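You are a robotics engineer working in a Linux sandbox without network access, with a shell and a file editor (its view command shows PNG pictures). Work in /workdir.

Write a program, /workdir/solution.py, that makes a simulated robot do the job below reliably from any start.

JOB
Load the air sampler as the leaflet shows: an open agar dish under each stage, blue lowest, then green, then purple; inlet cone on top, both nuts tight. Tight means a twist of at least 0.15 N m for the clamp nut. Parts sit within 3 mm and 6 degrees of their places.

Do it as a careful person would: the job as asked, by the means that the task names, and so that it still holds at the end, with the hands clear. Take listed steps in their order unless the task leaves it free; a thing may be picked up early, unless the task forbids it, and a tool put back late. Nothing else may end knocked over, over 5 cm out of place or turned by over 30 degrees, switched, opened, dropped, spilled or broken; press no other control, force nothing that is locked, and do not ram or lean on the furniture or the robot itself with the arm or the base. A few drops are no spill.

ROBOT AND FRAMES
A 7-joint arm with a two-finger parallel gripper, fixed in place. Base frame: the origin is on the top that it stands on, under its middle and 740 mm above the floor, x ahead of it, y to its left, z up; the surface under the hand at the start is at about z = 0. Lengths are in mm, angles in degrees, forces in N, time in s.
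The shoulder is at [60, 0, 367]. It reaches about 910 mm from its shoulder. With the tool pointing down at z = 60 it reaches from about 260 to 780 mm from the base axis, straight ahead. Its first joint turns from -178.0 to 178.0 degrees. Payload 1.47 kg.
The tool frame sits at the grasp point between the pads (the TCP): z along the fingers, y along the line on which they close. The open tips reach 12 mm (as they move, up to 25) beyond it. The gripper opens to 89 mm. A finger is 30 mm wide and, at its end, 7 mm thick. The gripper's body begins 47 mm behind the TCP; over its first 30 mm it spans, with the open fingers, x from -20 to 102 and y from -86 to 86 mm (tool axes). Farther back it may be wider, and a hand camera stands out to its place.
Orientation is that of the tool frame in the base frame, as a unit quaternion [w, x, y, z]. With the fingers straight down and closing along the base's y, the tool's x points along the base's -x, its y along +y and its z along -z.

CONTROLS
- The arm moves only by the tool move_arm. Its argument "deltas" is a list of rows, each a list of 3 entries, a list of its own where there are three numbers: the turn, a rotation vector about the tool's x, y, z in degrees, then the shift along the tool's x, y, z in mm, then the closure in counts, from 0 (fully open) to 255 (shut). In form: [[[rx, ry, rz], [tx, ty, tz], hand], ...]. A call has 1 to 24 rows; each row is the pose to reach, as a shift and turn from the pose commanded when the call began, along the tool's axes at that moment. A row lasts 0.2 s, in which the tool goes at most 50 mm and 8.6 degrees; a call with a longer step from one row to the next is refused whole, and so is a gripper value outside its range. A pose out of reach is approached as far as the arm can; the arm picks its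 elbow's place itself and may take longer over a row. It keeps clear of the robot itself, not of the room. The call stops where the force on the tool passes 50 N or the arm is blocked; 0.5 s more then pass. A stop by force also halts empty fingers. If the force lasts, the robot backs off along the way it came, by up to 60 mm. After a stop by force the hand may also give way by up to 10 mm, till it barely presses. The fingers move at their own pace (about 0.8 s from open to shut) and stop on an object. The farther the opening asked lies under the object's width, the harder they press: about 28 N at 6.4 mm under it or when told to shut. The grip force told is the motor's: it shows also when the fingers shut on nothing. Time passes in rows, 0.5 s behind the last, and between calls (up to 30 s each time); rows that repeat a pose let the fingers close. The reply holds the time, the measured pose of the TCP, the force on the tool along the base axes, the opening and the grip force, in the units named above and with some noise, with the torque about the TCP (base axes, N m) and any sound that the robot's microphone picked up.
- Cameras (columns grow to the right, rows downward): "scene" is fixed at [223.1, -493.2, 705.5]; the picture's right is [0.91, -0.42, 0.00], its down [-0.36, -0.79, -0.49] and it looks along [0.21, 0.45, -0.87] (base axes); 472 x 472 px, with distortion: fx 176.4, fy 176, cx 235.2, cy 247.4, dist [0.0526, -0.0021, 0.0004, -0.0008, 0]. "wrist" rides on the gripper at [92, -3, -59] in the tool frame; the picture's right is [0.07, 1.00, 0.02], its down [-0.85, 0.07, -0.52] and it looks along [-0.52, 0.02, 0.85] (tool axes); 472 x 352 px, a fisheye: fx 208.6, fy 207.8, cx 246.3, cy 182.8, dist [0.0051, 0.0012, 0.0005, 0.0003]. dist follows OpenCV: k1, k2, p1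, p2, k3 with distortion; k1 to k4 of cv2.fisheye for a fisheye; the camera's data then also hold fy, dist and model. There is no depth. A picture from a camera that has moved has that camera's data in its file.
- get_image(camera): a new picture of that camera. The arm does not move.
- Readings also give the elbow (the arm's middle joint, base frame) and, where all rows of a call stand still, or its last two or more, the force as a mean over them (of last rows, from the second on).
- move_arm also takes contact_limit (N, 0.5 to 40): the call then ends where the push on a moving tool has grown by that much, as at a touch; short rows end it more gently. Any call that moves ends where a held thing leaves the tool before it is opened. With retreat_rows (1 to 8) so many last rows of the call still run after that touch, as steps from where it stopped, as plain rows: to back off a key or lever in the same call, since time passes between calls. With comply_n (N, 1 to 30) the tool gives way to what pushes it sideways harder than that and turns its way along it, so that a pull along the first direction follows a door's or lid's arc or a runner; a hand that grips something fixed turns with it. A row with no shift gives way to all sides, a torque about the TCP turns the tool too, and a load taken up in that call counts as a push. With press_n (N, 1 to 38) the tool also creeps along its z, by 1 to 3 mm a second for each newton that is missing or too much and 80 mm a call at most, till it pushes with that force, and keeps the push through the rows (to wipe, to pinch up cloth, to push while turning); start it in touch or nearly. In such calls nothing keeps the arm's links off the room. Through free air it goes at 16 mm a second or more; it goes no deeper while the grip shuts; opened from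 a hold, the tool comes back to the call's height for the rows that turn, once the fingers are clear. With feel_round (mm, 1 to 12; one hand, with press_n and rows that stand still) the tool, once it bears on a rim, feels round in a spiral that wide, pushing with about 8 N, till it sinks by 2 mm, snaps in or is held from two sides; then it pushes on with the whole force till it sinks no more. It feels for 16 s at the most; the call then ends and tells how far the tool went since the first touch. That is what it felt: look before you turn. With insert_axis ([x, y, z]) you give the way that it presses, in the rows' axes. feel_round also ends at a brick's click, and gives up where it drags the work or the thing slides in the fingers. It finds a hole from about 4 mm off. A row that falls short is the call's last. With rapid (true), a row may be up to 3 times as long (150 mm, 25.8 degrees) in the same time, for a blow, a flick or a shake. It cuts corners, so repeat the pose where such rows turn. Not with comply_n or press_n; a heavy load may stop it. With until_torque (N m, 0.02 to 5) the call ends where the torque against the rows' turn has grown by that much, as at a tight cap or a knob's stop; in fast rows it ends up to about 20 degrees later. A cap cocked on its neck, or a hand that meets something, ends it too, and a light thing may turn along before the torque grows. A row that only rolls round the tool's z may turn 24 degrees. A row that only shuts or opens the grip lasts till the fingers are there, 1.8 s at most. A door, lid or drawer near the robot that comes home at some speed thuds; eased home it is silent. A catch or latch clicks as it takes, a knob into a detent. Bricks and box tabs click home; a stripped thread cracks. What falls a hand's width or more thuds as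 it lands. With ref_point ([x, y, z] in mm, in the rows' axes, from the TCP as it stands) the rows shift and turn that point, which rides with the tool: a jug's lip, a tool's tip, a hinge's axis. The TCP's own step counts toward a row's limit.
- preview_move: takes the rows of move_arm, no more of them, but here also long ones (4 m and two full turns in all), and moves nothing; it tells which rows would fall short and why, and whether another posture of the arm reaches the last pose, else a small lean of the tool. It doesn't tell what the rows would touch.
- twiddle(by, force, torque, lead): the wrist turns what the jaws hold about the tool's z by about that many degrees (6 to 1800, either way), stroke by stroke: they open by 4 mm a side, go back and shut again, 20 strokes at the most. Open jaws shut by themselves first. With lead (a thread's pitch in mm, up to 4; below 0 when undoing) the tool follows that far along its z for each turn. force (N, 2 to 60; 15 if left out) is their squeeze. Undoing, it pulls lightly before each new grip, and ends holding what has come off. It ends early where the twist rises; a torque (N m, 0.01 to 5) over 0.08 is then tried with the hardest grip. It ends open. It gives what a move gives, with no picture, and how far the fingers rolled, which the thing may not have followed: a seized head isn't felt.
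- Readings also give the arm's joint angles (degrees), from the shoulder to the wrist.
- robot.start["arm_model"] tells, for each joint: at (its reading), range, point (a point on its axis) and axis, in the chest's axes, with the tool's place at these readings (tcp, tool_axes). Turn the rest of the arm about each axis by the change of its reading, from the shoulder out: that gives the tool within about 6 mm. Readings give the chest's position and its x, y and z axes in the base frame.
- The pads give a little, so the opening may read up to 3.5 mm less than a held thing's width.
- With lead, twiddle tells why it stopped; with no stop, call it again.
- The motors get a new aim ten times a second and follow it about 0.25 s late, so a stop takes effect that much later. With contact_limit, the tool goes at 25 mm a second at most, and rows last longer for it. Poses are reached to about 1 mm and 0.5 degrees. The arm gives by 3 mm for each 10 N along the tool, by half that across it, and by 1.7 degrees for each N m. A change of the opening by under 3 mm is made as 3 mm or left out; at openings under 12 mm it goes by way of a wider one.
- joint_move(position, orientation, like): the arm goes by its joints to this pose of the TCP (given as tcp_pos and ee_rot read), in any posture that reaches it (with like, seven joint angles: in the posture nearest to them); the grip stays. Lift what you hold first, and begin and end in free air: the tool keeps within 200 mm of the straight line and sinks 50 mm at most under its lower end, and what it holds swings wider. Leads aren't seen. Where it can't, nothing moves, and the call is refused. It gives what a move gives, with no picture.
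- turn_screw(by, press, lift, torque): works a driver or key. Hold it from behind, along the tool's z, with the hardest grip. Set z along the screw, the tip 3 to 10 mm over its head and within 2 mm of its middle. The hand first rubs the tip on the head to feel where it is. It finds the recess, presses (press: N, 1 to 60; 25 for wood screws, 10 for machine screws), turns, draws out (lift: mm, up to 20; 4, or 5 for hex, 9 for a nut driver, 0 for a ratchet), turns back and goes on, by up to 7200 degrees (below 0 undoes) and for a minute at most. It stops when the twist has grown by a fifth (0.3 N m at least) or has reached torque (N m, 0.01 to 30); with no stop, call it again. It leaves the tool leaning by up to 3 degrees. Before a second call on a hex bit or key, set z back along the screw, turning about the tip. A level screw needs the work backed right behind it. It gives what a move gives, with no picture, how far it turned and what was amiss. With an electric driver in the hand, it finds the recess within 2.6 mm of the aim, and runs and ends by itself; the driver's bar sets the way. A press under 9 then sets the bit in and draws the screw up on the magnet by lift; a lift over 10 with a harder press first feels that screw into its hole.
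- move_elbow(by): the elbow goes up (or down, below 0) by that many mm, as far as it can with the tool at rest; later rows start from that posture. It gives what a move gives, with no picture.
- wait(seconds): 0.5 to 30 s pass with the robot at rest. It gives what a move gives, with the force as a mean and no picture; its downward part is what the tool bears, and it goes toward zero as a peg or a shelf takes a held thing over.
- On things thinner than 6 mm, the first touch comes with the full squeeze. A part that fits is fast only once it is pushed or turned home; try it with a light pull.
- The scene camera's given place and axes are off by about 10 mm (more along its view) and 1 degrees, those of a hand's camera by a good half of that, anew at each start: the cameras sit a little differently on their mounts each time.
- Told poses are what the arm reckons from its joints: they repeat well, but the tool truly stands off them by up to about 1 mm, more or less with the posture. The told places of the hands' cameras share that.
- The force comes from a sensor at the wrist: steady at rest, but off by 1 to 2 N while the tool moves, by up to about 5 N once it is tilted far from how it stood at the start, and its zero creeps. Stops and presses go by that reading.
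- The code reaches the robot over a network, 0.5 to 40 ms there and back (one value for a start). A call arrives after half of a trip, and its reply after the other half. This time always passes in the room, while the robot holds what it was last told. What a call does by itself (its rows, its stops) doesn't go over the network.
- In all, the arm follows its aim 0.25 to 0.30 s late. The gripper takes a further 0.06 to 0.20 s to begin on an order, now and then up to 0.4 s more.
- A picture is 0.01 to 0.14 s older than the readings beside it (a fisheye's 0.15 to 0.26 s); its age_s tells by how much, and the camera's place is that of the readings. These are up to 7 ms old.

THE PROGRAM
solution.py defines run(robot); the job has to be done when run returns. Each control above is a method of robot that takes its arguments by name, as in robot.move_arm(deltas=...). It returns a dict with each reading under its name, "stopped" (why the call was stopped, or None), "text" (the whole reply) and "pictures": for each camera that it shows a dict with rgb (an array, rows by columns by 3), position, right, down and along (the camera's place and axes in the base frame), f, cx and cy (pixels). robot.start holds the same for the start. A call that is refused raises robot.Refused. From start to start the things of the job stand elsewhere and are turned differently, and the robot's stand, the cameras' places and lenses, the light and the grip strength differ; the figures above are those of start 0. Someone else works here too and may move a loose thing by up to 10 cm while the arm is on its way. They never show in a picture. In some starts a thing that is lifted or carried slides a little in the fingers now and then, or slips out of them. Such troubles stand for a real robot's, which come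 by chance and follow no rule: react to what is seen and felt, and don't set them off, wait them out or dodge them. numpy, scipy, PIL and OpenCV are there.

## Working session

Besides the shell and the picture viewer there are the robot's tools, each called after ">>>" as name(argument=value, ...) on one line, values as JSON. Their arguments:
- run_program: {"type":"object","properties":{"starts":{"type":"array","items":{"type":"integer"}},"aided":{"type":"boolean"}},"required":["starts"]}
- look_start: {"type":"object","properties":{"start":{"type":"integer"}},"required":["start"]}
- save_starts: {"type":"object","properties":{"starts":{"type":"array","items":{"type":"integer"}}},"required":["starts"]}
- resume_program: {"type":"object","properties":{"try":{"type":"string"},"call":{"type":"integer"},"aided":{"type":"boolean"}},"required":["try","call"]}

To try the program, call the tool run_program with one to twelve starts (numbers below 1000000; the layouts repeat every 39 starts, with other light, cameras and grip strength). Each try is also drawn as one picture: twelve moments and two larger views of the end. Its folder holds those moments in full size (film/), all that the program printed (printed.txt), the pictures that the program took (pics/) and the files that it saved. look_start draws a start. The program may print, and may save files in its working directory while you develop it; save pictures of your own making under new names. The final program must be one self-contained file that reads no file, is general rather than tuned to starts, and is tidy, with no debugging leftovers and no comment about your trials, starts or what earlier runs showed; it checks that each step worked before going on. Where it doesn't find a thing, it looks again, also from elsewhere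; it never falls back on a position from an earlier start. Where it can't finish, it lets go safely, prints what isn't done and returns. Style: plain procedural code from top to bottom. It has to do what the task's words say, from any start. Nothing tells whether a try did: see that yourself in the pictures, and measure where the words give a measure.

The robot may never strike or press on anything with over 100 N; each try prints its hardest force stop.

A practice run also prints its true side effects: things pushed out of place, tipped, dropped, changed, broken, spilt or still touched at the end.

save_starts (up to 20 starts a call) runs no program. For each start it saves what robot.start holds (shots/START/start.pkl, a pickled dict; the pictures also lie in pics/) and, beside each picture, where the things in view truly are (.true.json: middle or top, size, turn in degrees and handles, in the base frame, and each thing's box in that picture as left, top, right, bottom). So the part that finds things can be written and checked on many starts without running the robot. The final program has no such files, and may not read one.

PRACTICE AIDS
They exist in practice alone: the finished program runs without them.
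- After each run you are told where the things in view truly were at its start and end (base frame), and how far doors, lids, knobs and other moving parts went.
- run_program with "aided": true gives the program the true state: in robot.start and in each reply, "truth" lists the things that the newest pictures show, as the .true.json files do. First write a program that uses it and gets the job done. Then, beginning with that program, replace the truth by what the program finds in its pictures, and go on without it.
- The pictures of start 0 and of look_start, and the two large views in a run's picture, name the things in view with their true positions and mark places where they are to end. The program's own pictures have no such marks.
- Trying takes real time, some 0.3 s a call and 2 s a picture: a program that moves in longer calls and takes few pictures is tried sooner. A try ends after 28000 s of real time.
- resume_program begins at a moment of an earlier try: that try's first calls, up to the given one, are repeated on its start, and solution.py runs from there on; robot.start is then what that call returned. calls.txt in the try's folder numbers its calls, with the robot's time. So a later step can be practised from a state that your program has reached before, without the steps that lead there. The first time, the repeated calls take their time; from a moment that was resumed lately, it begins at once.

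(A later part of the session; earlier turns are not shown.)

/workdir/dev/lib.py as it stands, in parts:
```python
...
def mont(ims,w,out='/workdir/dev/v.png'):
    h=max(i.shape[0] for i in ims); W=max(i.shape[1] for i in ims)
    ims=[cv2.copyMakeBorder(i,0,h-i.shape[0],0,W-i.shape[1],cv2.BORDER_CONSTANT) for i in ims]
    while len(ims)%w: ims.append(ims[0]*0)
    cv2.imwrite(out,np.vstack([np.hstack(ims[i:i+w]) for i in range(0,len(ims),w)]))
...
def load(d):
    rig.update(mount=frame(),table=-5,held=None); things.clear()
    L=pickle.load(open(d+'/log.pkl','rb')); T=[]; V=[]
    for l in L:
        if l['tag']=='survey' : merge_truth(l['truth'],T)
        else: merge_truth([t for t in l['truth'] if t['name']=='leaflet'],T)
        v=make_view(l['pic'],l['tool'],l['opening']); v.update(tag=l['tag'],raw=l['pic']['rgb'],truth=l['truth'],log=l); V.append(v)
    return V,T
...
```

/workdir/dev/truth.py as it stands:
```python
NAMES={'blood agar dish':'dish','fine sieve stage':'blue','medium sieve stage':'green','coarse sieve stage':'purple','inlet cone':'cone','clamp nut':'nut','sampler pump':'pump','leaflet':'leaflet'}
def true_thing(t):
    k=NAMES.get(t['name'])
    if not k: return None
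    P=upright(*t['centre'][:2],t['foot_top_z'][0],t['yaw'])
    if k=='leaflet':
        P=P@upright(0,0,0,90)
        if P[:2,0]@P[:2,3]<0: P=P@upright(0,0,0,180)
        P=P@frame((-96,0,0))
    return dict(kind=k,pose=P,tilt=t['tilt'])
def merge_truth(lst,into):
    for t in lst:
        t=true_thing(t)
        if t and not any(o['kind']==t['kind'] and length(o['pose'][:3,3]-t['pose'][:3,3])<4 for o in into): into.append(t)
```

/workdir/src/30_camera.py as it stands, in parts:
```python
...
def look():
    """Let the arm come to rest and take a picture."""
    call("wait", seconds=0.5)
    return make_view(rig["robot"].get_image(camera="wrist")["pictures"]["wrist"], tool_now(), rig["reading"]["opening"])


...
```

```bash
cd /workdir; ls runs/006_start0 runs/006_start0/pics | head -80; cat runs/006_start0/printed.txt | head -120
```

```text
runs/006_start0:
calls.txt
film
film.png
pics
printed.txt
s000_dish_grip.pkl
s001_dish_up.pkl
s002_dish_over.pkl
s003_dish_in.pkl
s004_dish_done.pkl
s005_stage_grip.pkl
s006_stage_up.pkl
s007_stage_over.pkl
s008_stage_on.pkl
s009_stage_in.pkl
s010_stage_done.pkl
s011_dish_grip.pkl
s012_dish_up.pkl
s013_dish_over.pkl
s014_dish_in.pkl
s015_dish_done.pkl
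s016_stage_grip.pkl
s017_stage_up.pkl
s018_stage_over.pkl
s019_stage_on.pkl
s020_stage_over.pkl
s021_stage_on.pkl
s022_stage_over.pkl
s023_stage_on.pkl
s024_stage_over.pkl
s025_stage_on.pkl
s026_stage_over.pkl
s027_stage_on.pkl
s028_stage_in.pkl
s029_stage_done.pkl
s030_dish_grip.pkl
s031_dish_up.pkl
s032_dish_over.pkl
s033_dish_in.pkl
s034_dish_done.pkl
s035_stage_grip.pkl
s036_stage_up.pkl
s037_stage_over.pkl
s038_stage_on.pkl
s039_stage_in.pkl
s040_stage_done.pkl
s041_stage_grip.pkl
s042_stage_up.pkl
s043_stage_over.pkl
s044_stage_on.pkl
s045_stage_in.pkl
s046_stage_done.pkl
s047_nut_grip.pkl
s048_nut_up.pkl
s049_nut_over.pkl
s050_nut_on.pkl
s051_nut_turned.pkl
s052_nut_turned.pkl
s053_nut_turned.pkl
s054_nut_turned.pkl
solution.py

runs/006_start0/pics:
000_scene.json
000_scene.png
000_wrist.json
000_wrist.png
011_wrist.json
011_wrist.png
015_wrist.json
015_wrist.png
034_wrist.json
034_wrist.png
037_wrist.json
037_wrist.png
042_wrist.json
042_wrist.png
050_wrist.json
050_wrist.png
moved t=1.4 p=[419.9, 0.2, 400.0] F=[-0.2, 0.0, 0.1] M=[-0.01, -0.04, -0.01] op=88.7 g=0.1 stop=None err [-0.1  0.2  0. ] [-0.11 -0.23 -0.11] [69.3, -43.4, -50.1, 125.6, -31.9, 86.1, -149.4] []
jmove t=4.3 p=[351.8, 215.7, 330.1] F=[0.0, -0.1, 0.3] M=[0.02, 0.01, -0.02] op=88.7 g=0.0 stop=None like [ 37. -21.   0. 137.   0.  64. -36.] got [37.4, -20.7, -0.8, 137.0, -0.5, 63.6, -35.3]
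moved t=5.3 p=[351.9, 216.1, 260.2] F=[-0.2, -0.3, 0.1] M=[0.03, -0.03, 0.0] op=88.7 g=0.1 stop=None err [-0.1  0.1  0.2] [ 0.04 -0.25 -0.08] [37.2, -15.3, -0.6, 144.5, -0.4, 51.0, -35.3] []
jmove t=7.5 p=[383.7, 364.7, 259.7] F=[-0.1, -0.1, -0.1] M=[0.03, -0.02, 0.01] op=88.7 g=0.1 stop=None like [ 48.   8.   0. 119.   0.  53.  -2.] got [41.1, 7.8, 7.5, 119.1, -1.1, 53.2, -0.8]
moved t=9.1 p=[384.3, 364.2, 58.5] F=[0.2, 0.1, 0.3] M=[-0.01, 0.02, -0.01] op=66.0 g=0.1 stop=None err [ 0.3 -0.8  0. ] [ 0.2  -0.16 -0.05] [47.1, 32.4, 1.1, 123.5, -1.0, 24.3, -1.0] []
moved t=11.1 p=[384.4, 365.1, 28.9] F=[-0.1, 0.0, 0.0] M=[0.01, -0.03, 0.0] op=66.0 g=0.0 stop=None err [0.4 0.1 0.4] [ 0.2  -0.16 -0.05] [47.2, 37.2, 1.0, 122.1, -1.3, 20.8, -0.8] []
moved t=13.4 p=[384.4, 365.1, 28.9] F=[-0.1, -0.1, 0.3] M=[0.0, -0.03, -0.01] op=49.6 g=16.5 stop=None err [0.4 0.1 0.4] [ 0.05 -0.1  -0.05] [47.2, 37.2, 1.0, 122.1, -1.3, 20.8, -0.8] []
TRUTH dish_grip [('sampler pump', [352.0, 216.0, 78.0], -108.0, 0, [0.0, 156.0])]
moved t=16.3 p=[383.3, 364.6, 259.7] F=[-0.1, -0.3, -0.4] M=[0.04, -0.02, -0.02] op=49.6 g=16.0 stop=None err [-0.7 -0.4 -0.3] [ 0.05 -0.1  -0.05] [45.3, 7.7, 3.2, 119.2, -0.4, 53.3, -1.3] []
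TRUTH dish_up [('blood agar dish', [384.0, 365.0, 238.0], -75.0, 0, [231.0, 244.0]), ('sampler pump', [352.0, 216.0, 78.0], -108.0, 0, [0.0, 156.0])]
jmove t=18.8 p=[352.6, 215.3, 260.3] F=[0.2, 0.0, 0.0] M=[0.0, 0.02, -0.01] op=49.6 g=16.1 stop=None like [ 36. -15.   0. 145.   0.  51. -36.] got [35.6, -15.5, 0.7, 144.6, 0.3, 50.8, -36.1]
moved t=21.2 p=[352.6, 216.2, 96.3] F=[0.1, -0.1, -0.1] M=[0.02, 0.01, 0.0] op=49.6 g=16.5 stop=None err [ 0.4  0.3 -0.2] [0.03 0.16 0.08] [34.9, 11.0, 1.4, 151.0, -0.6, 18.0, -35.3] []
   fine 0 [-0.2 -0.2 -0.2] [-0.16  0.03 -0.08]
moved t=23.0 p=[352.4, 216.1, 96.7] F=[0.1, -0.1, -0.1] M=[0.01, 0.01, 0.0] op=49.6 g=16.7 stop=None err [0.4 0.5 0.4] [ 0.05  0.32 -0.16] [34.9, 10.9, 1.4, 151.0, -0.6, 18.0, -35.3] []
   fine 1 [-0.2 -0.2 -0.2] [-0.16  0.03 -0.08]
moved t=24.8 p=[351.7, 214.8, 96.6] F=[0.2, 0.0, -0.1] M=[0.0, 0.02, 0.0] op=49.6 g=16.1 stop=None err [-0.2 -0.6  0.5] [ 0.16 -0.03 -0.24] [35.2, 10.9, 1.1, 150.8, -1.2, 18.7, -34.8] []
   fine 2 [ 0.5  0.9 -0.1] [ 0.29 -0.21 -0.08]
moved t=26.6 p=[352.3, 216.5, 95.5] F=[0.0, -0.1, -0.6] M=[0.01, -0.01, -0.01] op=49.6 g=16.0 stop=None err [-0.1  0.3 -0.5] [0.09 0.07 0.16] [35.0, 11.2, 1.3, 150.9, -0.6, 17.9, -34.8] []
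   fine 3 [-0.3 -0.4  0.3] [-0.07  0.09  0.4 ]
moved t=28.4 p=[352.5, 216.3, 96.1] F=[0.1, 0.2, -0.1] M=[-0.03, 0.0, 0.0] op=49.6 g=15.9 stop=None err [ 0.4  0.5 -0.2] [0.02 0.16 0.07] [34.9, 11.1, 1.4, 150.9, -0.7, 18.0, -35.2] []
   fine 4 [-0.3 -0.4  0.4] [-0.07  0.09 -0.08]
moved t=30.2 p=[352.2, 215.3, 97.0] F=[-0.1, 0.1, -0.3] M=[-0.02, -0.01, 0.0] op=49.6 g=16.5 stop=None err [ 0.4 -0.1  0.3] [0.05 0.32 0.15] [34.8, 10.8, 1.4, 151.1, -0.6, 18.1, -35.3] []
   fine 5 [-0.1  0.5 -0.5] [-0.07  0.09 -0.08]
moved t=32.0 p=[352.1, 215.3, 96.0] F=[0.0, 0.0, -0.4] M=[0.0, -0.01, 0.0] op=49.6 g=16.9 stop=None err [ 0.4 -0.5 -0.2] [ 0.04 -0.25 -0.09] [35.1, 11.1, 1.1, 150.7, -1.3, 18.6, -34.7] []
TRUTH dish_over [('blood agar dish', [352.0, 215.0, 73.0], -53.0, 0, [67.0, 80.0]), ('sampler pump', [352.0, 216.0, 78.0], -108.0, 0, [0.0, 156.0])]
STOP time: 35.1
tcp_pos: [351.9, 216.0, 86.5]
ee_rot: [0.001, 0.808, 0.589, -0.003]
wrist_force: [-0.2, 0.1, 0.2]
moment: [0.01, -0.04, 0.0]
opening: 49.6
grasp_force: 15.8
joint angles: [35.2, 13.1, 1.1, 150.5, -1.5, 16.8, -34.4]
elbow: [155.9, 68.9, 640.0]
joints allow a turn about the tool's z of: [260.0, -190.0]
chest position: [0.2, 0.1, 367.2]
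chest axes: [[1.0, 0.0, 0.0], [0.0, 1.0, 0.0], [0.0, 0.0, 1.0]]
stopped in row 8: the force on the tool changed by as much as was asked; the commanded pose now lies on the row's line, as far along as the tool got
TRUTH dish_in [('blood agar dish', [352.0, 215.0, 64.0], -53.0, 0, [58.0, 71.0]), ('sampler pump', [352.0, 216.0, 78.0], -108.0, 0, [0.0, 156.0])]
moved t=38.0 p=[352.0, 216.0, 86.4] F=[-0.2, -0.1, 0.0] M=[0.02, -0.04, 0.0] op=61.9 g=0.0 stop=None err [ 0.1  0.  -0.1] [0. 0. 0.] [35.2, 13.1, 1.1, 150.5, -1.5, 16.8, -34.4] []
moved t=39.7 p=[351.9, 215.5, 199.9] F=[-0.2, 0.0, -0.3] M=[0.0, -0.03, -0.02] op=61.9 g=0.0 stop=None err [-0.3 -0.4 -0.1] [-0.09 -0.07  0.  ] [34.4, -7.8, 2.2, 148.8, 0.2, 39.4, -35.8] []
TRUTH dish_done [('blood agar dish', [352.0, 215.0, 64.0], -53.0, 0, [58.0, 71.0]), ('sampler pump', [352.0, 216.0, 78.0], -108.0, 0, [0.0, 156.0])]
moved t=41.8 p=[351.4, 215.6, 259.9] F=[-0.2, 0.3, -0.4] M=[-0.05, -0.03, 0.0] op=61.9 g=0.0 stop=None err [-0.8 -0.3 -0.1] [-0.07  0.09  0.16] [34.3, -15.3, 2.3, 144.5, 0.6, 51.1, -36.1] []
REFUSED it found no way there; nothing moved [ 153. -168.  260.] [-61. -61.   0. 172.   0.  70. -76.]
moved t=45.8 p=[231.5, -19.3, 135.4] F=[-0.1, -0.1, -0.2] M=[0.01, -0.02, -0.01] op=76.2 g=0.0 stop=None err [ 78.5 148.7  79.4] [ 0.09  0.07 -0.  ] [38.0, -107.1, -89.7, 181.2, -89.4, 107.4, -32.9] []
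moved t=46.5 p=[232.0, -20.1, 130.9] F=[-0.1, 0.0, -0.2] M=[0.0, -0.01, 0.0] op=76.2 g=0.1 stop=None err [ 79.  147.9 104.9] [ 0.16 -0.02  0.16] [37.7, -107.4, -91.8, 181.2, -91.4, 107.9, -33.1] []
moved t=48.7 p=[231.9, -20.1, 130.9] F=[-0.1, 0.0, -0.2] M=[0.0, -0.01, 0.0] op=55.1 g=0.1 stop=None err [ 78.9 147.9 104.9] [ 0.16 -0.02  0.16] [37.7, -107.4, -91.8, 181.2, -91.4, 107.9, -33.2] []
TRUTH stage_grip [('blood agar dish', [352.0, 215.0, 64.0], -53.0, 0, [58.0, 71.0]), ('sampler pump', [352.0, 216.0, 78.0], -108.0, 0, [0.0, 156.0])]
moved t=51.5 p=[232.7, -20.3, 365.4] F=[-0.2, 0.1, -0.3] M=[-0.01, -0.04, 0.01] op=55.1 g=0.1 stop=None err [ 79.7 147.7 105.4] [0.19 0.14 0.16] [62.7, -85.9, -30.6, 151.6, -32.6, 110.5, -24.4] []
TRUTH stage_up [('blood agar dish', [352.0, 215.0, 64.0], -53.0, 0, [58.0, 71.0]), ('sampler pump', [352.0, 216.0, 78.0], -108.0, 0, [0.0, 156.0])]
jmove t=54.9 p=[352.4, 216.0, 259.9] F=[0.0, -0.1, -0.1] M=[0.01, -0.02, -0.01] op=55.1 g=0.0 stop=None like [ 36. -15.   0. 145.   0.  51. -36.] got [36.2, -15.4, 0.3, 144.7, 0.0, 50.6, -35.5]
moved t=56.5 p=[352.4, 216.3, 178.2] F=[-0.1, 0.0, -0.2] M=[0.01, -0.01, 0.01] op=55.1 g=0.1 stop=None err [ 0.2  0.4 -0.8] [-0.23  0.12  0.08] [35.8, -4.6, 0.7, 150.0, -0.1, 34.4, -35.4] []
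   fine 0 [-0.1 -0.4  0.5] [-0.04  0.25  0.08]
moved t=58.3 p=[352.2, 215.5, 179.9] F=[0.0, -0.1, 0.1] M=[0.01, 0.0, 0.01] op=54.7 g=0.0 stop=None err [0.1 0.1 0.4] [ 0.14 -0.18  0.16] [35.8, -4.6, 0.6, 149.6, 0.3, 35.4, -35.8] []
   fine 1 [ 0.2  0.4 -0.8] [ 0.18 -0.44  0.08]
moved t=60.1 p=[352.0, 216.4, 178.6] F=[0.1, 0.1, 0.1] M=[-0.02, 0.0, 0.01] op=54.7 g=0.1 stop=None err [-0.4  0.6 -0.1] [-0.09 -0.07  0.24] [35.9, -4.6, 0.7, 150.1, -0.1, 34.3, -35.4] []
   fine 2 [ 0.1 -0.4  0.3] [-0.04  0.25  0.08]
moved t=61.9 p=[353.0, 215.6, 178.9] F=[-0.1, 0.1, 0.0] M=[0.0, -0.03, -0.01] op=54.7 g=0.0 stop=None err [ 0.5  0.3 -0.1] [-0.    0.    0.06] [35.8, -4.6, 0.5, 149.9, 0.3, 34.5, -36.4] []
   fine 3 [-0.7  0.2  0.2] [-0.16  0.03 -0.17]
moved t=63.7 p=[352.0, 215.9, 178.7] F=[0.1, -0.1, 0.0] M=[0.01, 0.0, 0.01] op=54.7 g=0.1 stop=None err [ 0.2  0.4 -0.5] [-0.04  0.25 -0.11] [35.9, -4.6, 0.6, 150.1, 0.3, 34.5, -36.1] []
   fine 4 [ 0.  -0.   0.3] [-0.16  0.03 -0.17]
TRUTH stage_over [('blood agar dish', [352.0, 215.0, 64.0], -53.0, 0, [58.0, 71.0]), ('sampler pump', [352.0, 216.0, 78.0], -108.0, 0, [0.0, 156.0])]
moved t=68.2 p=[352.1, 215.5, 161.2] F=[-0.1, -0.1, 0.1] M=[0.01, -0.02, 0.0] op=54.7 g=0.0 stop=None err [ 0.3 -0.   0. ] [ 0.02  0.16 -0.11] [35.7, -1.7, 0.6, 150.7, 0.3, 31.0, -36.2] []
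OFFSET (0, 0) t=68.2 p=[352.1, 215.5, 161.2] F=[-0.1, -0.1, 0.1] M=[0.01, -0.02, 0.0] op=54.7 g=0.0 stop=None depth 13.800000000000011
TRUTH stage_on [('blood agar dish', [352.0, 215.0, 64.0], -53.0, 0, [58.0, 71.0]), ('sampler pump', [352.0, 216.0, 78.0], -108.0, 0, [0.0, 156.0])]
moved t=73.8 p=[351.8, 215.5, 83.8] F=[0.1, 0.0, 0.0] M=[0.0, -0.01, 0.0] op=54.7 g=0.1 stop=None err [-0.  -0.  -0.2] [ 0.02  0.16 -0.11] [35.4, 13.6, 0.9, 150.8, -0.4, 15.5, -35.7] []
SEAT t=73.8 p=[351.8, 215.5, 83.8] F=[0.1, 0.0, 0.0] M=[0.0, -0.01, 0.0] op=54.7 g=0.1 stop=None 88
TRUTH stage_in [('blood agar dish', [352.0, 215.0, 64.0], -53.0, 0, [58.0, 71.0]), ('sampler pump', [352.0, 216.0, 78.0], -108.0, 0, [0.0, 156.0])]
moved t=76.6 p=[351.8, 215.6, 83.9] F=[0.1, 0.0, 0.0] M=[0.01, -0.01, 0.0] op=72.1 g=0.0 stop=None err [-0.   0.1 -0.1] [-0.04  0.25 -0.11] [35.4, 13.5, 0.9, 150.9, -0.4, 15.5, -35.7] []
moved t=78.8 p=[352.3, 215.2, 229.9] F=[0.1, 0.1, 0.0] M=[-0.01, 0.01, -0.01] op=72.1 g=0.0 stop=None err [ 0.1 -0.7 -0.1] [-0.04  0.25 -0.11] [34.5, -12.2, 1.8, 147.3, 0.7, 44.7, -36.6] []
TRUTH stage_done [('blood agar dish', [352.0, 215.0, 64.0], -53.0, 0, [58.0, 71.0]), ('sampler pump', [352.0, 216.0, 78.0], -108.0, 0, [0.0, 156.0])]
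moved t=81.1 p=[299.6, 300.2, 259.7] F=[-0.1, 0.1, 0.0] M=[-0.01, -0.02, 0.0] op=72.1 g=0.1 stop=None err [-0.4  0.2 -0.3] [-0.14  0.18 -0.18] [40.4, -11.5, 10.8, 140.8, 2.7, 50.4, -23.1] []
moved t=84.0 p=[268.8, 569.7, 101.3] F=[0.0, 0.0, -0.1] M=[0.01, -0.01, 0.0] op=72.1 g=0.0 stop=None err [ 0.8 -0.3  1.3] [ 0.07 -0.09 -0.02] [59.6, 44.3, 12.3, 92.8, -12.2, 44.4, 5.2] []
moved t=85.8 p=[268.1, 570.2, 50.9] F=[0.1, -0.2, 0.1] M=[0.04, 0.02, 0.0] op=72.1 g=0.1 stop=None err [0.1 0.2 0.9] [ 0.07 -0.09 -0.02] [60.4, 50.4, 11.2, 91.4, -13.5, 39.7, 6.0] []
moved t=88.2 p=[268.2, 570.1, 259.2] F=[-0.1, -0.2, 0.0] M=[0.02, -0.02, 0.0] op=72.1 g=0.0 stop=None err [ 0.2  0.1 -0.8] [ 0.07 -0.09 -0.02] [57.7, 30.9, 15.8, 87.2, -8.9, 63.4, 3.2] []
jmove t=89.3 p=[268.0, 569.6, 259.0] F=[0.0, -0.2, 0.0] M=[0.04, -0.01, 0.01] op=72.1 g=0.1 stop=None like [70. 30.  0. 88.  0. 63. 20.] got [71.2, 29.6, -1.5, 88.0, 0.6, 62.2, 19.6]
moved t=91.7 p=[268.5, 570.6, 59.7] F=[-0.1, -0.4, 0.0] M=[0.07, -0.03, 0.01] op=66.0 g=0.1 stop=None err [0.5 0.6 1.2] [-0.15  0.31 -0.05] [70.0, 48.4, -0.1, 92.4, -0.2, 39.0, 20.1] []
moved t=92.8 p=[268.4, 570.2, 28.8] F=[0.0, -0.3, 0.0] M=[0.06, -0.01, 0.02] op=66.0 g=0.0 stop=None err [0.4 0.2 0.3] [-0.1   0.21 -0.05] [69.9, 52.4, 0.0, 91.1, -0.3, 36.4, 20.2] []
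moved t=95.2 p=[268.3, 570.0, 28.6] F=[0.1, -0.1, 0.1] M=[0.02, -0.01, 0.0] op=49.3 g=18.6 stop=None err [0.3 0.  0.1] [-0.1   0.21 -0.05] [69.9, 52.4, 0.0, 91.1, -0.3, 36.4, 20.2] []
TRUTH dish_grip [('blood agar dish', [352.0, 215.0, 64.0], -53.0, 0, [58.0, 71.0]), ('sampler pump', [352.0, 216.0, 78.0], -108.0, 0, [0.0, 156.0])]
moved t=98.0 p=[267.6, 569.9, 259.9] F=[0.3, 0.2, -0.4] M=[-0.04, 0.03, 0.01] op=49.3 g=18.9 stop=None err [-0.4 -0.1 -0.1] [-0.2   0.16 -0.05] [70.3, 29.7, -0.3, 87.7, 0.0, 62.6, 20.0] []
TRUTH dish_up [('blood agar dish', [268.0, 570.0, 238.0], -140.0, 0, [231.0, 244.0]), ('blood agar dish', [352.0, 215.0, 64.0], -53.0, 0, [58.0, 71.0]), ('sampler pump', [352.0, 216.0, 78.0], -108.0, 0, [0.0, 156.0])]
jmove t=101.0 p=[352.0, 215.2, 260.5] F=[0.0, -0.3, -0.5] M=[0.02, 0.01, 0.0] op=49.3 g=18.1 stop=None like [ 36. -15.   0. 145.   0.  51. -36.] got [36.1, -15.5, 0.1, 144.7, 0.4, 50.8, -36.1]
moved t=103.0 p=[352.3, 216.0, 121.2] F=[0.1, -0.2, -0.3] M=[0.04, 0.02, 0.0] op=49.3 g=18.6 stop=None err [0.1 0.1 0.7] [ 0.32 -0.05 -0.08] [35.5, 6.0, 0.8, 151.0, 0.3, 23.2, -36.0] []
   fine 0 [-0.3 -0.2 -0.7] [-0.05 -0.32 -0.08]
moved t=104.8 p=[352.4, 216.1, 119.9] F=[0.1, 0.0, -0.3] M=[0.01, 0.02, 0.01] op=49.3 g=18.9 stop=None err [0.5 0.5 0.1] [ 0.07 -0.09 -0.  ] [35.9, 6.2, 0.7, 151.1, -0.8, 22.6, -34.8] []
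   fine 1 [-0.2 -0.3  0.5] [0.12 0.23 0.08]
moved t=106.6 p=[351.6, 215.1, 120.7] F=[0.1, 0.1, -0.1] M=[0.0, 0.01, 0.0] op=49.3 g=18.7 stop=None err [-0.2 -0.2  0.4] [-0.19 -0.13  0.08] [35.8, 5.8, 0.6, 151.3, -0.8, 22.8, -34.9] []
   fine 2 [ 0.6  0.7 -0.2] [0.12 0.23 0.08]
moved t=108.4 p=[352.4, 216.1, 121.0] F=[0.1, 0.1, -0.2] M=[-0.01, 0.02, 0.0] op=49.3 g=18.8 stop=None err [0.  0.2 0.9] [ 0.07 -0.09 -0.  ] [35.5, 6.1, 0.9, 150.9, 0.3, 23.2, -35.9] []
   fine 3 [-0.2 -0.2 -0.5] [-0.12 -0.23 -0.08]
moved t=110.2 p=[352.4, 216.1, 121.0] F=[0.0, 0.0, -0.2] M=[0.0, 0.01, 0.0] op=49.3 g=18.6 stop=None err [0.2 0.4 1.4] [ 0.32 -0.05 -0.09] [35.5, 6.1, 0.9, 150.9, 0.3, 23.2, -35.9] []
   fine 4 [-0.2 -0.2 -0.5] [-0.12 -0.23 -0.08]
moved t=112.0 p=[352.2, 216.2, 119.8] F=[-0.1, 0.0, -0.3] M=[0.02, -0.02, 0.01] op=49.3 g=18.8 stop=None err [0.2 0.7 0.7] [ 0.13 -0.18 -0.17] [35.8, 6.2, 0.7, 151.1, -0.8, 22.6, -34.8] []
   fine 5 [-0.1 -0.4  0.7] [ 0.19  0.13 -0.08]
moved t=113.8 p=[351.6, 215.3, 120.7] F=[-0.1, -0.2, -0.3] M=[0.04, -0.02, 0.0] op=49.3 g=18.6 stop=None err [-0.3  0.3  0.9] [-0.05 -0.32 -0.09] [35.8, 5.9, 0.7, 151.3, -0.8, 22.7, -34.9] []
TRUTH dish_over [('blood agar dish', [352.0, 215.0, 98.0], -118.0, 0, [91.0, 105.0]), ('blood agar dish', [352.0, 215.0, 64.0], -53.0, 0, [58.0, 71.0]), ('sampler pump', [352.0, 216.0, 78.0], -108.0, 0, [0.0, 156.0])]
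moved t=117.2 p=[352.1, 215.4, 106.6] F=[-0.1, 0.0, -0.2] M=[0.02, -0.01, 0.02] op=49.3 g=18.6 stop=None err [0.2 0.4 0.8] [-0.05 -0.32 -0.25] [35.7, 8.7, 0.7, 151.3, -1.0, 19.9, -34.8] []
TRUTH dish_in [('blood agar dish', [352.0, 215.0, 84.0], -118.0, 0, [77.0, 91.0]), ('blood agar dish', [352.0, 215.0, 64.0], -53.0, 0, [58.0, 71.0]), ('sampler pump', [352.0, 216.0, 78.0], -108.0, 0, [0.0, 156.0])]
moved t=119.8 p=[352.0, 215.4, 106.6] F=[-0.1, 0.1, -0.2] M=[0.0, -0.01, 0.01] op=62.6 g=0.0 stop=None err [0.1 0.4 0.8] [-0.05 -0.32 -0.25] [35.7, 8.7, 0.7, 151.3, -1.0, 19.9, -34.8] []
moved t=122.2 p=[352.2, 216.0, 199.9] F=[0.0, -0.2, -0.1] M=[0.03, 0.0, -0.01] op=62.6 g=0.0 stop=None err [-0.   0.1 -0.1] [-0.05 -0.32 -0.25] [35.2, -7.9, 1.4, 149.0, -0.1, 38.8, -35.4] []
TRUTH dish_done [('blood agar dish', [352.0, 214.0, 77.0], -120.0, 0, [71.0, 84.0]), ('blood agar dish', [352.0, 215.0, 64.0], -53.0, 0, [58.0, 71.0]), ('sampler pump', [352.0, 216.0, 78.0], -108.0, 0, [0.0, 156.0])]
moved t=124.2 p=[352.4, 216.2, 259.6] F=[0.0, 0.2, 0.1] M=[-0.03, -0.01, -0.01] op=62.6 g=0.1 stop=None err [ 0.2  0.3 -0.4] [-0.04  0.25 -0.25] [35.1, -15.6, 1.4, 145.0, 0.5, 50.1, -36.0] []
jmove t=126.5 p=[325.1, -6.0, 259.1] F=[0.0, -0.1, -0.2] M=[0.03, -0.01, 0.0] op=62.6 g=0.0 stop=None like [ -1. -38.   0. 162.   0.  57.  45.] got [-2.1, -38.0, 0.8, 161.4, 0.6, 56.6, 44.1]
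moved t=128.1 p=[324.8, -6.0, 55.6] F=[0.0, -0.1, -0.2] M=[0.03, -0.03, 0.01] op=76.5 g=0.1 stop=None err [-0.1  0.2 -0.4] [-0.19 -0.17  0.  ] [-2.1, 11.1, 0.2, 168.1, -2.3, 1.0, 46.2] []
moved t=129.3 p=[325.5, -6.0, 26.0] F=[0.0, -0.2, 0.1] M=[0.04, -0.02, 0.01] op=76.5 g=0.0 stop=None err [0.6 0.2 0. ] [-0.11  0.04  0.  ] [-1.1, 20.8, -0.8, 165.9, -2.1, -6.7, 46.2] []
moved t=131.4 p=[325.1, -5.9, 25.8] F=[0.0, -0.1, -0.2] M=[0.01, 0.0, 0.0] op=59.8 g=17.1 stop=None err [ 0.2  0.3 -0.2] [-0.11  0.04  0.  ] [-1.1, 20.9, -0.8, 166.0, -2.1, -6.8, 46.2] []
TRUTH stage_grip [('blood agar dish', [352.0, 214.0, 77.0], -120.0, 0, [71.0, 84.0]), ('blood agar dish', [352.0, 215.0, 64.0], -53.0, 0, [58.0, 71.0]), ('sampler pump', [352.0, 216.0, 78.0], -108.0, 0, [0.0, 156.0])]
moved t=134.4 p=[324.3, -5.8, 259.2] F=[-0.1, 0.0, -1.1] M=[0.01, -0.02, 0.0] op=59.8 g=16.4 stop=None err [-0.6  0.4 -0.8] [-0.04 -0.11  0.  ] [-3.1, -38.1, 1.9, 161.5, 1.3, 56.7, 43.5] []
TRUTH stage_up [('blood agar dish', [352.0, 214.0, 77.0], -120.0, 0, [71.0, 84.0]), ('medium sieve stage', [325.0, -6.0, 245.0], 134.0, 0, [233.0, 257.0]), ('blood agar dish', [352.0, 215.0, 64.0], -53.0, 0, [58.0, 71.0]), ('sampler pump', [352.0, 216.0, 78.0], -108.0, 0, [0.0, 156.0])]
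jmove t=137.8 p=[352.5, 216.2, 259.3] F=[-0.1, -0.3, -1.0] M=[0.06, -0.03, 0.0] op=59.8 g=16.3 stop=None like [ 36. -15.   0. 145.   0.  51. -36.] got [33.0, -15.2, 3.4, 144.5, 1.1, 50.8, -36.5]
moved t=139.4 p=[353.1, 215.8, 178.6] F=[0.1, 0.0, -1.0] M=[0.0, 0.01, 0.0] op=59.8 g=16.5 stop=None err [ 0.1  0.2 -0.4] [ 0.07 -0.09  0.24] [32.5, -4.4, 4.0, 149.7, 0.5, 34.8, -35.9] []
   fine 0 [ 0.1 -0.3  0.2] [ 0.07 -0.09  0.24]
moved t=141.2 p=[352.9, 215.9, 178.5] F=[0.0, -0.1, -0.9] M=[0.03, 0.0, 0.01] op=59.8 g=17.0 stop=None err [-0.2  0.6 -0.7] [ 0.14 -0.18 -0.09] [32.5, -4.4, 3.9, 149.7, 0.5, 34.8, -36.4] []
   fine 1 [ 0.1 -0.3  0.5] [ 0.07 -0.09 -0.33]
moved t=143.0 p=[353.7, 215.2, 179.1] F=[0.0, -0.2, -0.8] M=[0.02, -0.02, 0.0] op=59.8 g=16.6 stop=None err [ 0.6  0.2 -0.6] [0.12 0.23 0.14] [32.4, -4.7, 3.8, 150.0, 1.0, 34.4, -36.5] []
   fine 2 [-0.7  0.3 -0.2] [-0.39  0.14  0.24]
moved t=144.8 p=[353.0, 216.1, 178.8] F=[-0.1, -0.2, -0.9] M=[0.04, -0.02, 0.01] op=59.8 g=17.0 stop=None err [ 0.6  0.7 -0.7] [ 0.09  0.07 -0.19] [32.5, -4.4, 4.0, 149.7, 0.4, 34.9, -36.3] []
   fine 3 [ 0.3 -0.3 -0.4] [ 0.16 -0.03 -0.33]
moved t=146.6 p=[352.8, 215.9, 179.1] F=[-0.1, -0.1, -0.9] M=[0.02, -0.02, 0.01] op=59.8 g=16.2 stop=None err [0.1 0.8 0. ] [ 0.16 -0.03  0.05] [32.5, -4.5, 4.0, 149.7, 0.5, 34.9, -35.8] []
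```

View /workdir/start0/pics/000_wrist.png

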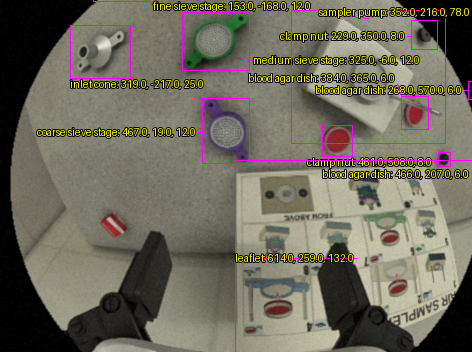

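View /workdir/dev/layouts0.png

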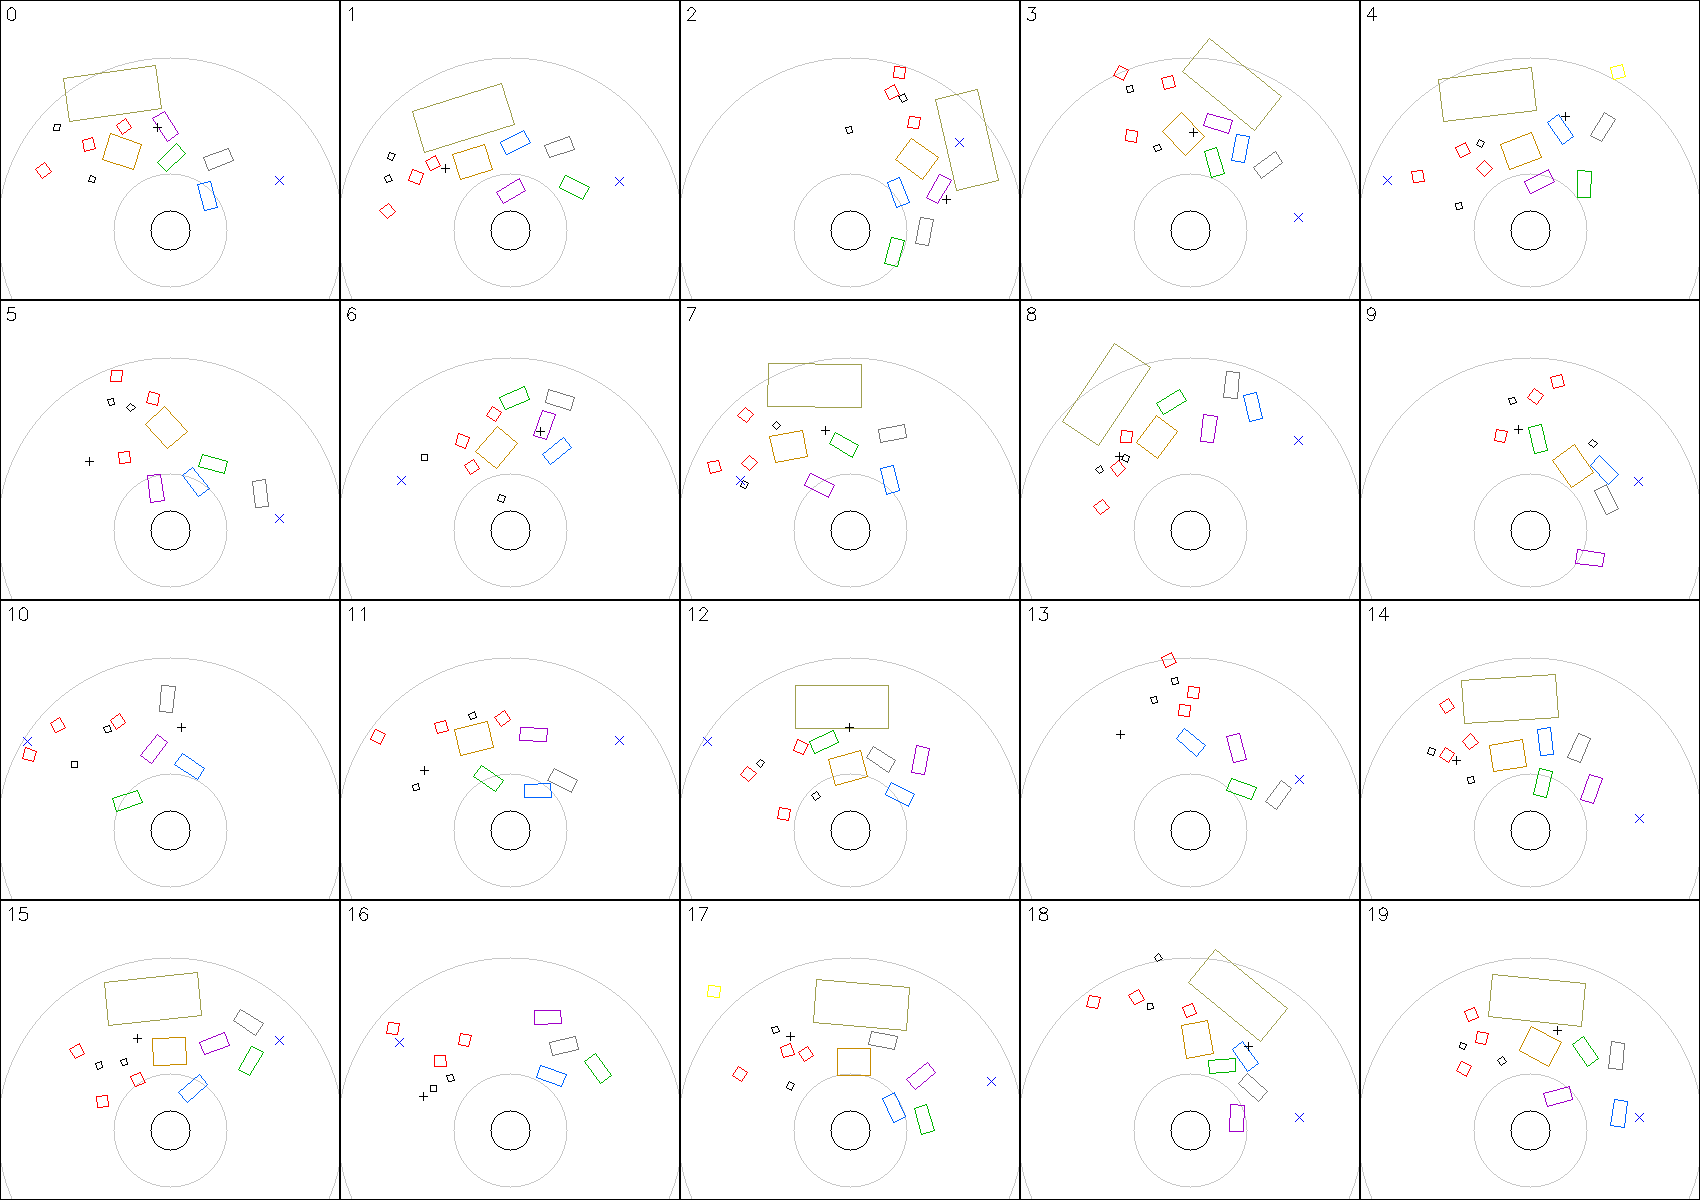

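```bash
cd /workdir && cat > dev/h0.py <<'E'
from lib import *
ims=[]
for n in ['s001_dish_up','s002_dish_over','s003_dish_in','s004_dish_done','s017_stage_up','s018_stage_over','s028_stage_in','s029_stage_done','s042_stage_up','s043_stage_over','s045_stage_in','s046_stage_done','s048_nut_up','s049_nut_over','s050_nut_on','s054_nut_turned']:
    d=pickle.load(open(f'/workdir/runs/006_start0/{n}.pkl','rb'))
    if n=='s001_dish_up': print(type(d), d.keys() if isinstance(d,dict) else len(d))
    p=d['pictures']['wrist'] if 'pictures' in d else d['pic']
    im=np.ascontiguousarray(p['rgb'][...,::-1]); cv2.putText(im,n,(3,14),0,.5,(0,255,255)); ims.append(im)
mont(ims,4)
E
cd dev && python3 h0.py; grep -n "nut" -A8 ../runs/006_start0/printed.txt | tail -130 | cut -c1-260 | grep -v "^.*chest\|elbow\|joint angles" | tail -80
```

```text
<class 'dict'> dict_keys(['stopped', 'text', 'taken', 'truth', 'pictures', 'time', 'tcp_pos', 'ee_rot', 'wrist_force', 'mean force', 'moment', 'opening', 'grasp_force', 'joint angles', 'elbow', 'chest position', 'chest axes'])
304:TRUTH nut_grip [('blood agar dish', [352.0, 215.0, 93.0], 125.0, 0, [86.0, 99.0]), ('blood agar dish', [352.0, 215.0, 77.0], -118.0, 0, [70.0, 84.0]), ('medium sieve stage', [353.0, 216.0, 78.0], -107.0, 0, [66.0, 90.0]), ('blood agar dish', [351.0, 216.0,
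305-moved t=329.4 p=[229.0, 349.7, 260.1] F=[-0.3, -0.1, 0.0] M=[0.04, -0.04, -0.02] op=25.2 g=18.5 stop=None err [-0.5 -0.1  0.1] [-0.16 -0.2  -0.16] [60.9, -10.3, 3.2, 139.7, 0.6, 50.8, 13.6] []
306:TRUTH nut_up [('blood agar dish', [352.0, 215.0, 93.0], 125.0, 0, [86.0, 99.0]), ('blood agar dish', [352.0, 215.0, 77.0], -118.0, 0, [70.0, 84.0]), ('medium sieve stage', [353.0, 216.0, 78.0], -107.0, 0, [66.0, 90.0]), ('blood agar dish', [351.0, 216.0, 6
307-jmove t=332.1 p=[337.2, 167.9, 259.6] F=[-0.5, 0.2, -0.1] M=[-0.02, -0.08, 0.0] op=25.2 g=18.9 stop=None like [ 31. -24.   0. 152.   0.  52.  49.] got [30.2, -23.8, 1.1, 151.8, 0.4, 51.9, 48.8]
308-moved t=333.5 p=[337.2, 168.5, 192.1] F=[-0.3, -0.3, -0.2] M=[0.06, -0.06, 0.0] op=25.2 g=18.4 stop=None err [0.3 0.2 0.1] [ 0.02  0.11 -0.07] [29.8, -14.3, 1.6, 156.9, 0.5, 37.3, 48.7] []
309-   fine 0 [-0.5 -0.3  0.2] [ 0.02  0.11 -0.18]
310-moved t=335.3 p=[335.9, 167.9, 191.6] F=[-0.3, 0.1, -0.1] M=[0.01, -0.07, 0.0] op=25.2 g=18.8 stop=None err [-0.4 -0.1 -0.6] [ 0.04  0.23 -0.25] [29.8, -14.5, 1.6, 157.2, 0.5, 37.3, 48.7] []
311-   fine 1 [1.  0.4 0.5] [0.02 0.11 0.4 ]
312-moved t=337.1 p=[337.1, 168.2, 192.3] F=[-0.4, 0.0, -0.1] M=[0.03, -0.08, 0.0] op=25.2 g=19.0 stop=None err [-0.2 -0.1 -0.4] [ 0.1  -0.13  0.04] [29.9, -14.1, 1.3, 156.6, 1.1, 37.8, 48.0] []
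313-   fine 2 [-0.1  0.1 -0.3] [-0.05 -0.34 -0.18]
314-moved t=338.9 p=[336.9, 168.2, 192.2] F=[-0.4, 0.0, -0.1] M=[0.02, -0.07, 0.0] op=25.2 g=19.1 stop=None err [-0.2 -0.2 -0.2] [ 0.   -0.   -0.03] [29.8, -14.3, 1.6, 156.9, 0.5, 37.4, 48.7] []
--
316:TRUTH nut_over [('blood agar dish', [352.0, 215.0, 93.0], 125.0, 0, [86.0, 99.0]), ('blood agar dish', [352.0, 215.0, 77.0], -118.0, 0, [70.0, 84.0]), ('medium sieve stage', [353.0, 216.0, 78.0], -107.0, 0, [66.0, 90.0]), ('blood agar dish', [351.0, 216.0,
317-STOP time: 343.2
318-tcp_pos: [336.8, 168.3, 181.5]
319-ee_rot: [0.0, 0.988, -0.154, 0.001]
320-wrist_force: [-0.3, 0.1, 0.7]
321-moment: [-0.01, -0.05, 0.01]
322-opening: 25.2
323-grasp_force: 18.6
--
331:TRUTH nut_on [('blood agar dish', [352.0, 215.0, 93.0], 125.0, 0, [86.0, 99.0]), ('blood agar dish', [352.0, 215.0, 77.0], -118.0, 0, [70.0, 83.0]), ('medium sieve stage', [353.0, 216.0, 78.0], -107.0, 0, [66.0, 90.0]), ('blood agar dish', [352.0, 216.0, 6
332-time: 406.0
333-tcp_pos: [337.1, 168.1, 178.3]
334-ee_rot: [-0.003, -0.437, 0.9, 0.004]
335-wrist_force: [-0.2, 0.0, 0.5]
336-mean force: [-0.2, 0.02, 0.44]
337-moment: [0.02, -0.05, 0.0]
338-opening: 38.1
339-grasp_force: 0.1
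--
346:TRUTH nut_turned [('blood agar dish', [352.0, 215.0, 93.0], 125.0, 0, [86.0, 99.0]), ('blood agar dish', [352.0, 215.0, 77.0], -118.0, 0, [70.0, 83.0]), ('medium sieve stage', [353.0, 215.0, 78.0], -107.0, 0, [66.0, 90.0]), ('blood agar dish', [351.0, 216.
347-time: 467.5
348-tcp_pos: [336.5, 168.2, 175.4]
349-ee_rot: [0.006, -0.271, 0.963, -0.001]
350-wrist_force: [-0.5, -0.1, 0.5]
351-mean force: [-0.62, -0.08, 0.5]
352-moment: [0.03, -0.08, 0.0]
353-opening: 38.1
354-grasp_force: 0.2
--
361:TRUTH nut_turned [('blood agar dish', [352.0, 215.0, 93.0], 125.0, 0, [86.0, 99.0]), ('blood agar dish', [352.0, 215.0, 77.0], -118.0, 0, [70.0, 83.0]), ('medium sieve stage', [353.0, 215.0, 78.0], -107.0, 0, [66.0, 90.0]), ('blood agar dish', [351.0, 216.
362-time: 502.6
363-tcp_pos: [336.8, 168.0, 174.3]
364-ee_rot: [0.0, 0.969, 0.246, 0.005]
365-wrist_force: [-0.4, -0.2, 0.3]
366-mean force: [-0.35, -0.03, 0.34]
367-moment: [0.05, -0.09, -0.01]
368-opening: 38.4
369-grasp_force: 0.0
--
377:TRUTH nut_turned [('blood agar dish', [352.0, 215.0, 93.0], 125.0, 0, [86.0, 99.0]), ('blood agar dish', [352.0, 215.0, 77.0], -118.0, 0, [70.0, 83.0]), ('medium sieve stage', [353.0, 215.0, 78.0], -107.0, 0, [66.0, 90.0]), ('blood agar dish', [351.0, 216.
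378-time: 515.3
379-tcp_pos: [337.3, 168.2, 174.2]
380-ee_rot: [-0.001, 0.974, 0.228, 0.006]
381-wrist_force: [-0.1, -0.1, 0.5]
382-mean force: [-0.09, -0.07, 0.45]
383-moment: [0.04, -0.03, -0.01]
384-opening: 38.4
385-grasp_force: 0.1
--
393:TRUTH nut_turned [('blood agar dish', [352.0, 215.0, 93.0], 125.0, 0, [86.0, 99.0]), ('blood agar dish', [352.0, 215.0, 77.0], -118.0, 0, [70.0, 83.0]), ('medium sieve stage', [353.0, 215.0, 78.0], -107.0, 0, [66.0, 90.0]), ('blood agar dish', [351.0, 216.
394-                                                                                                                                                                                                                                                                
```

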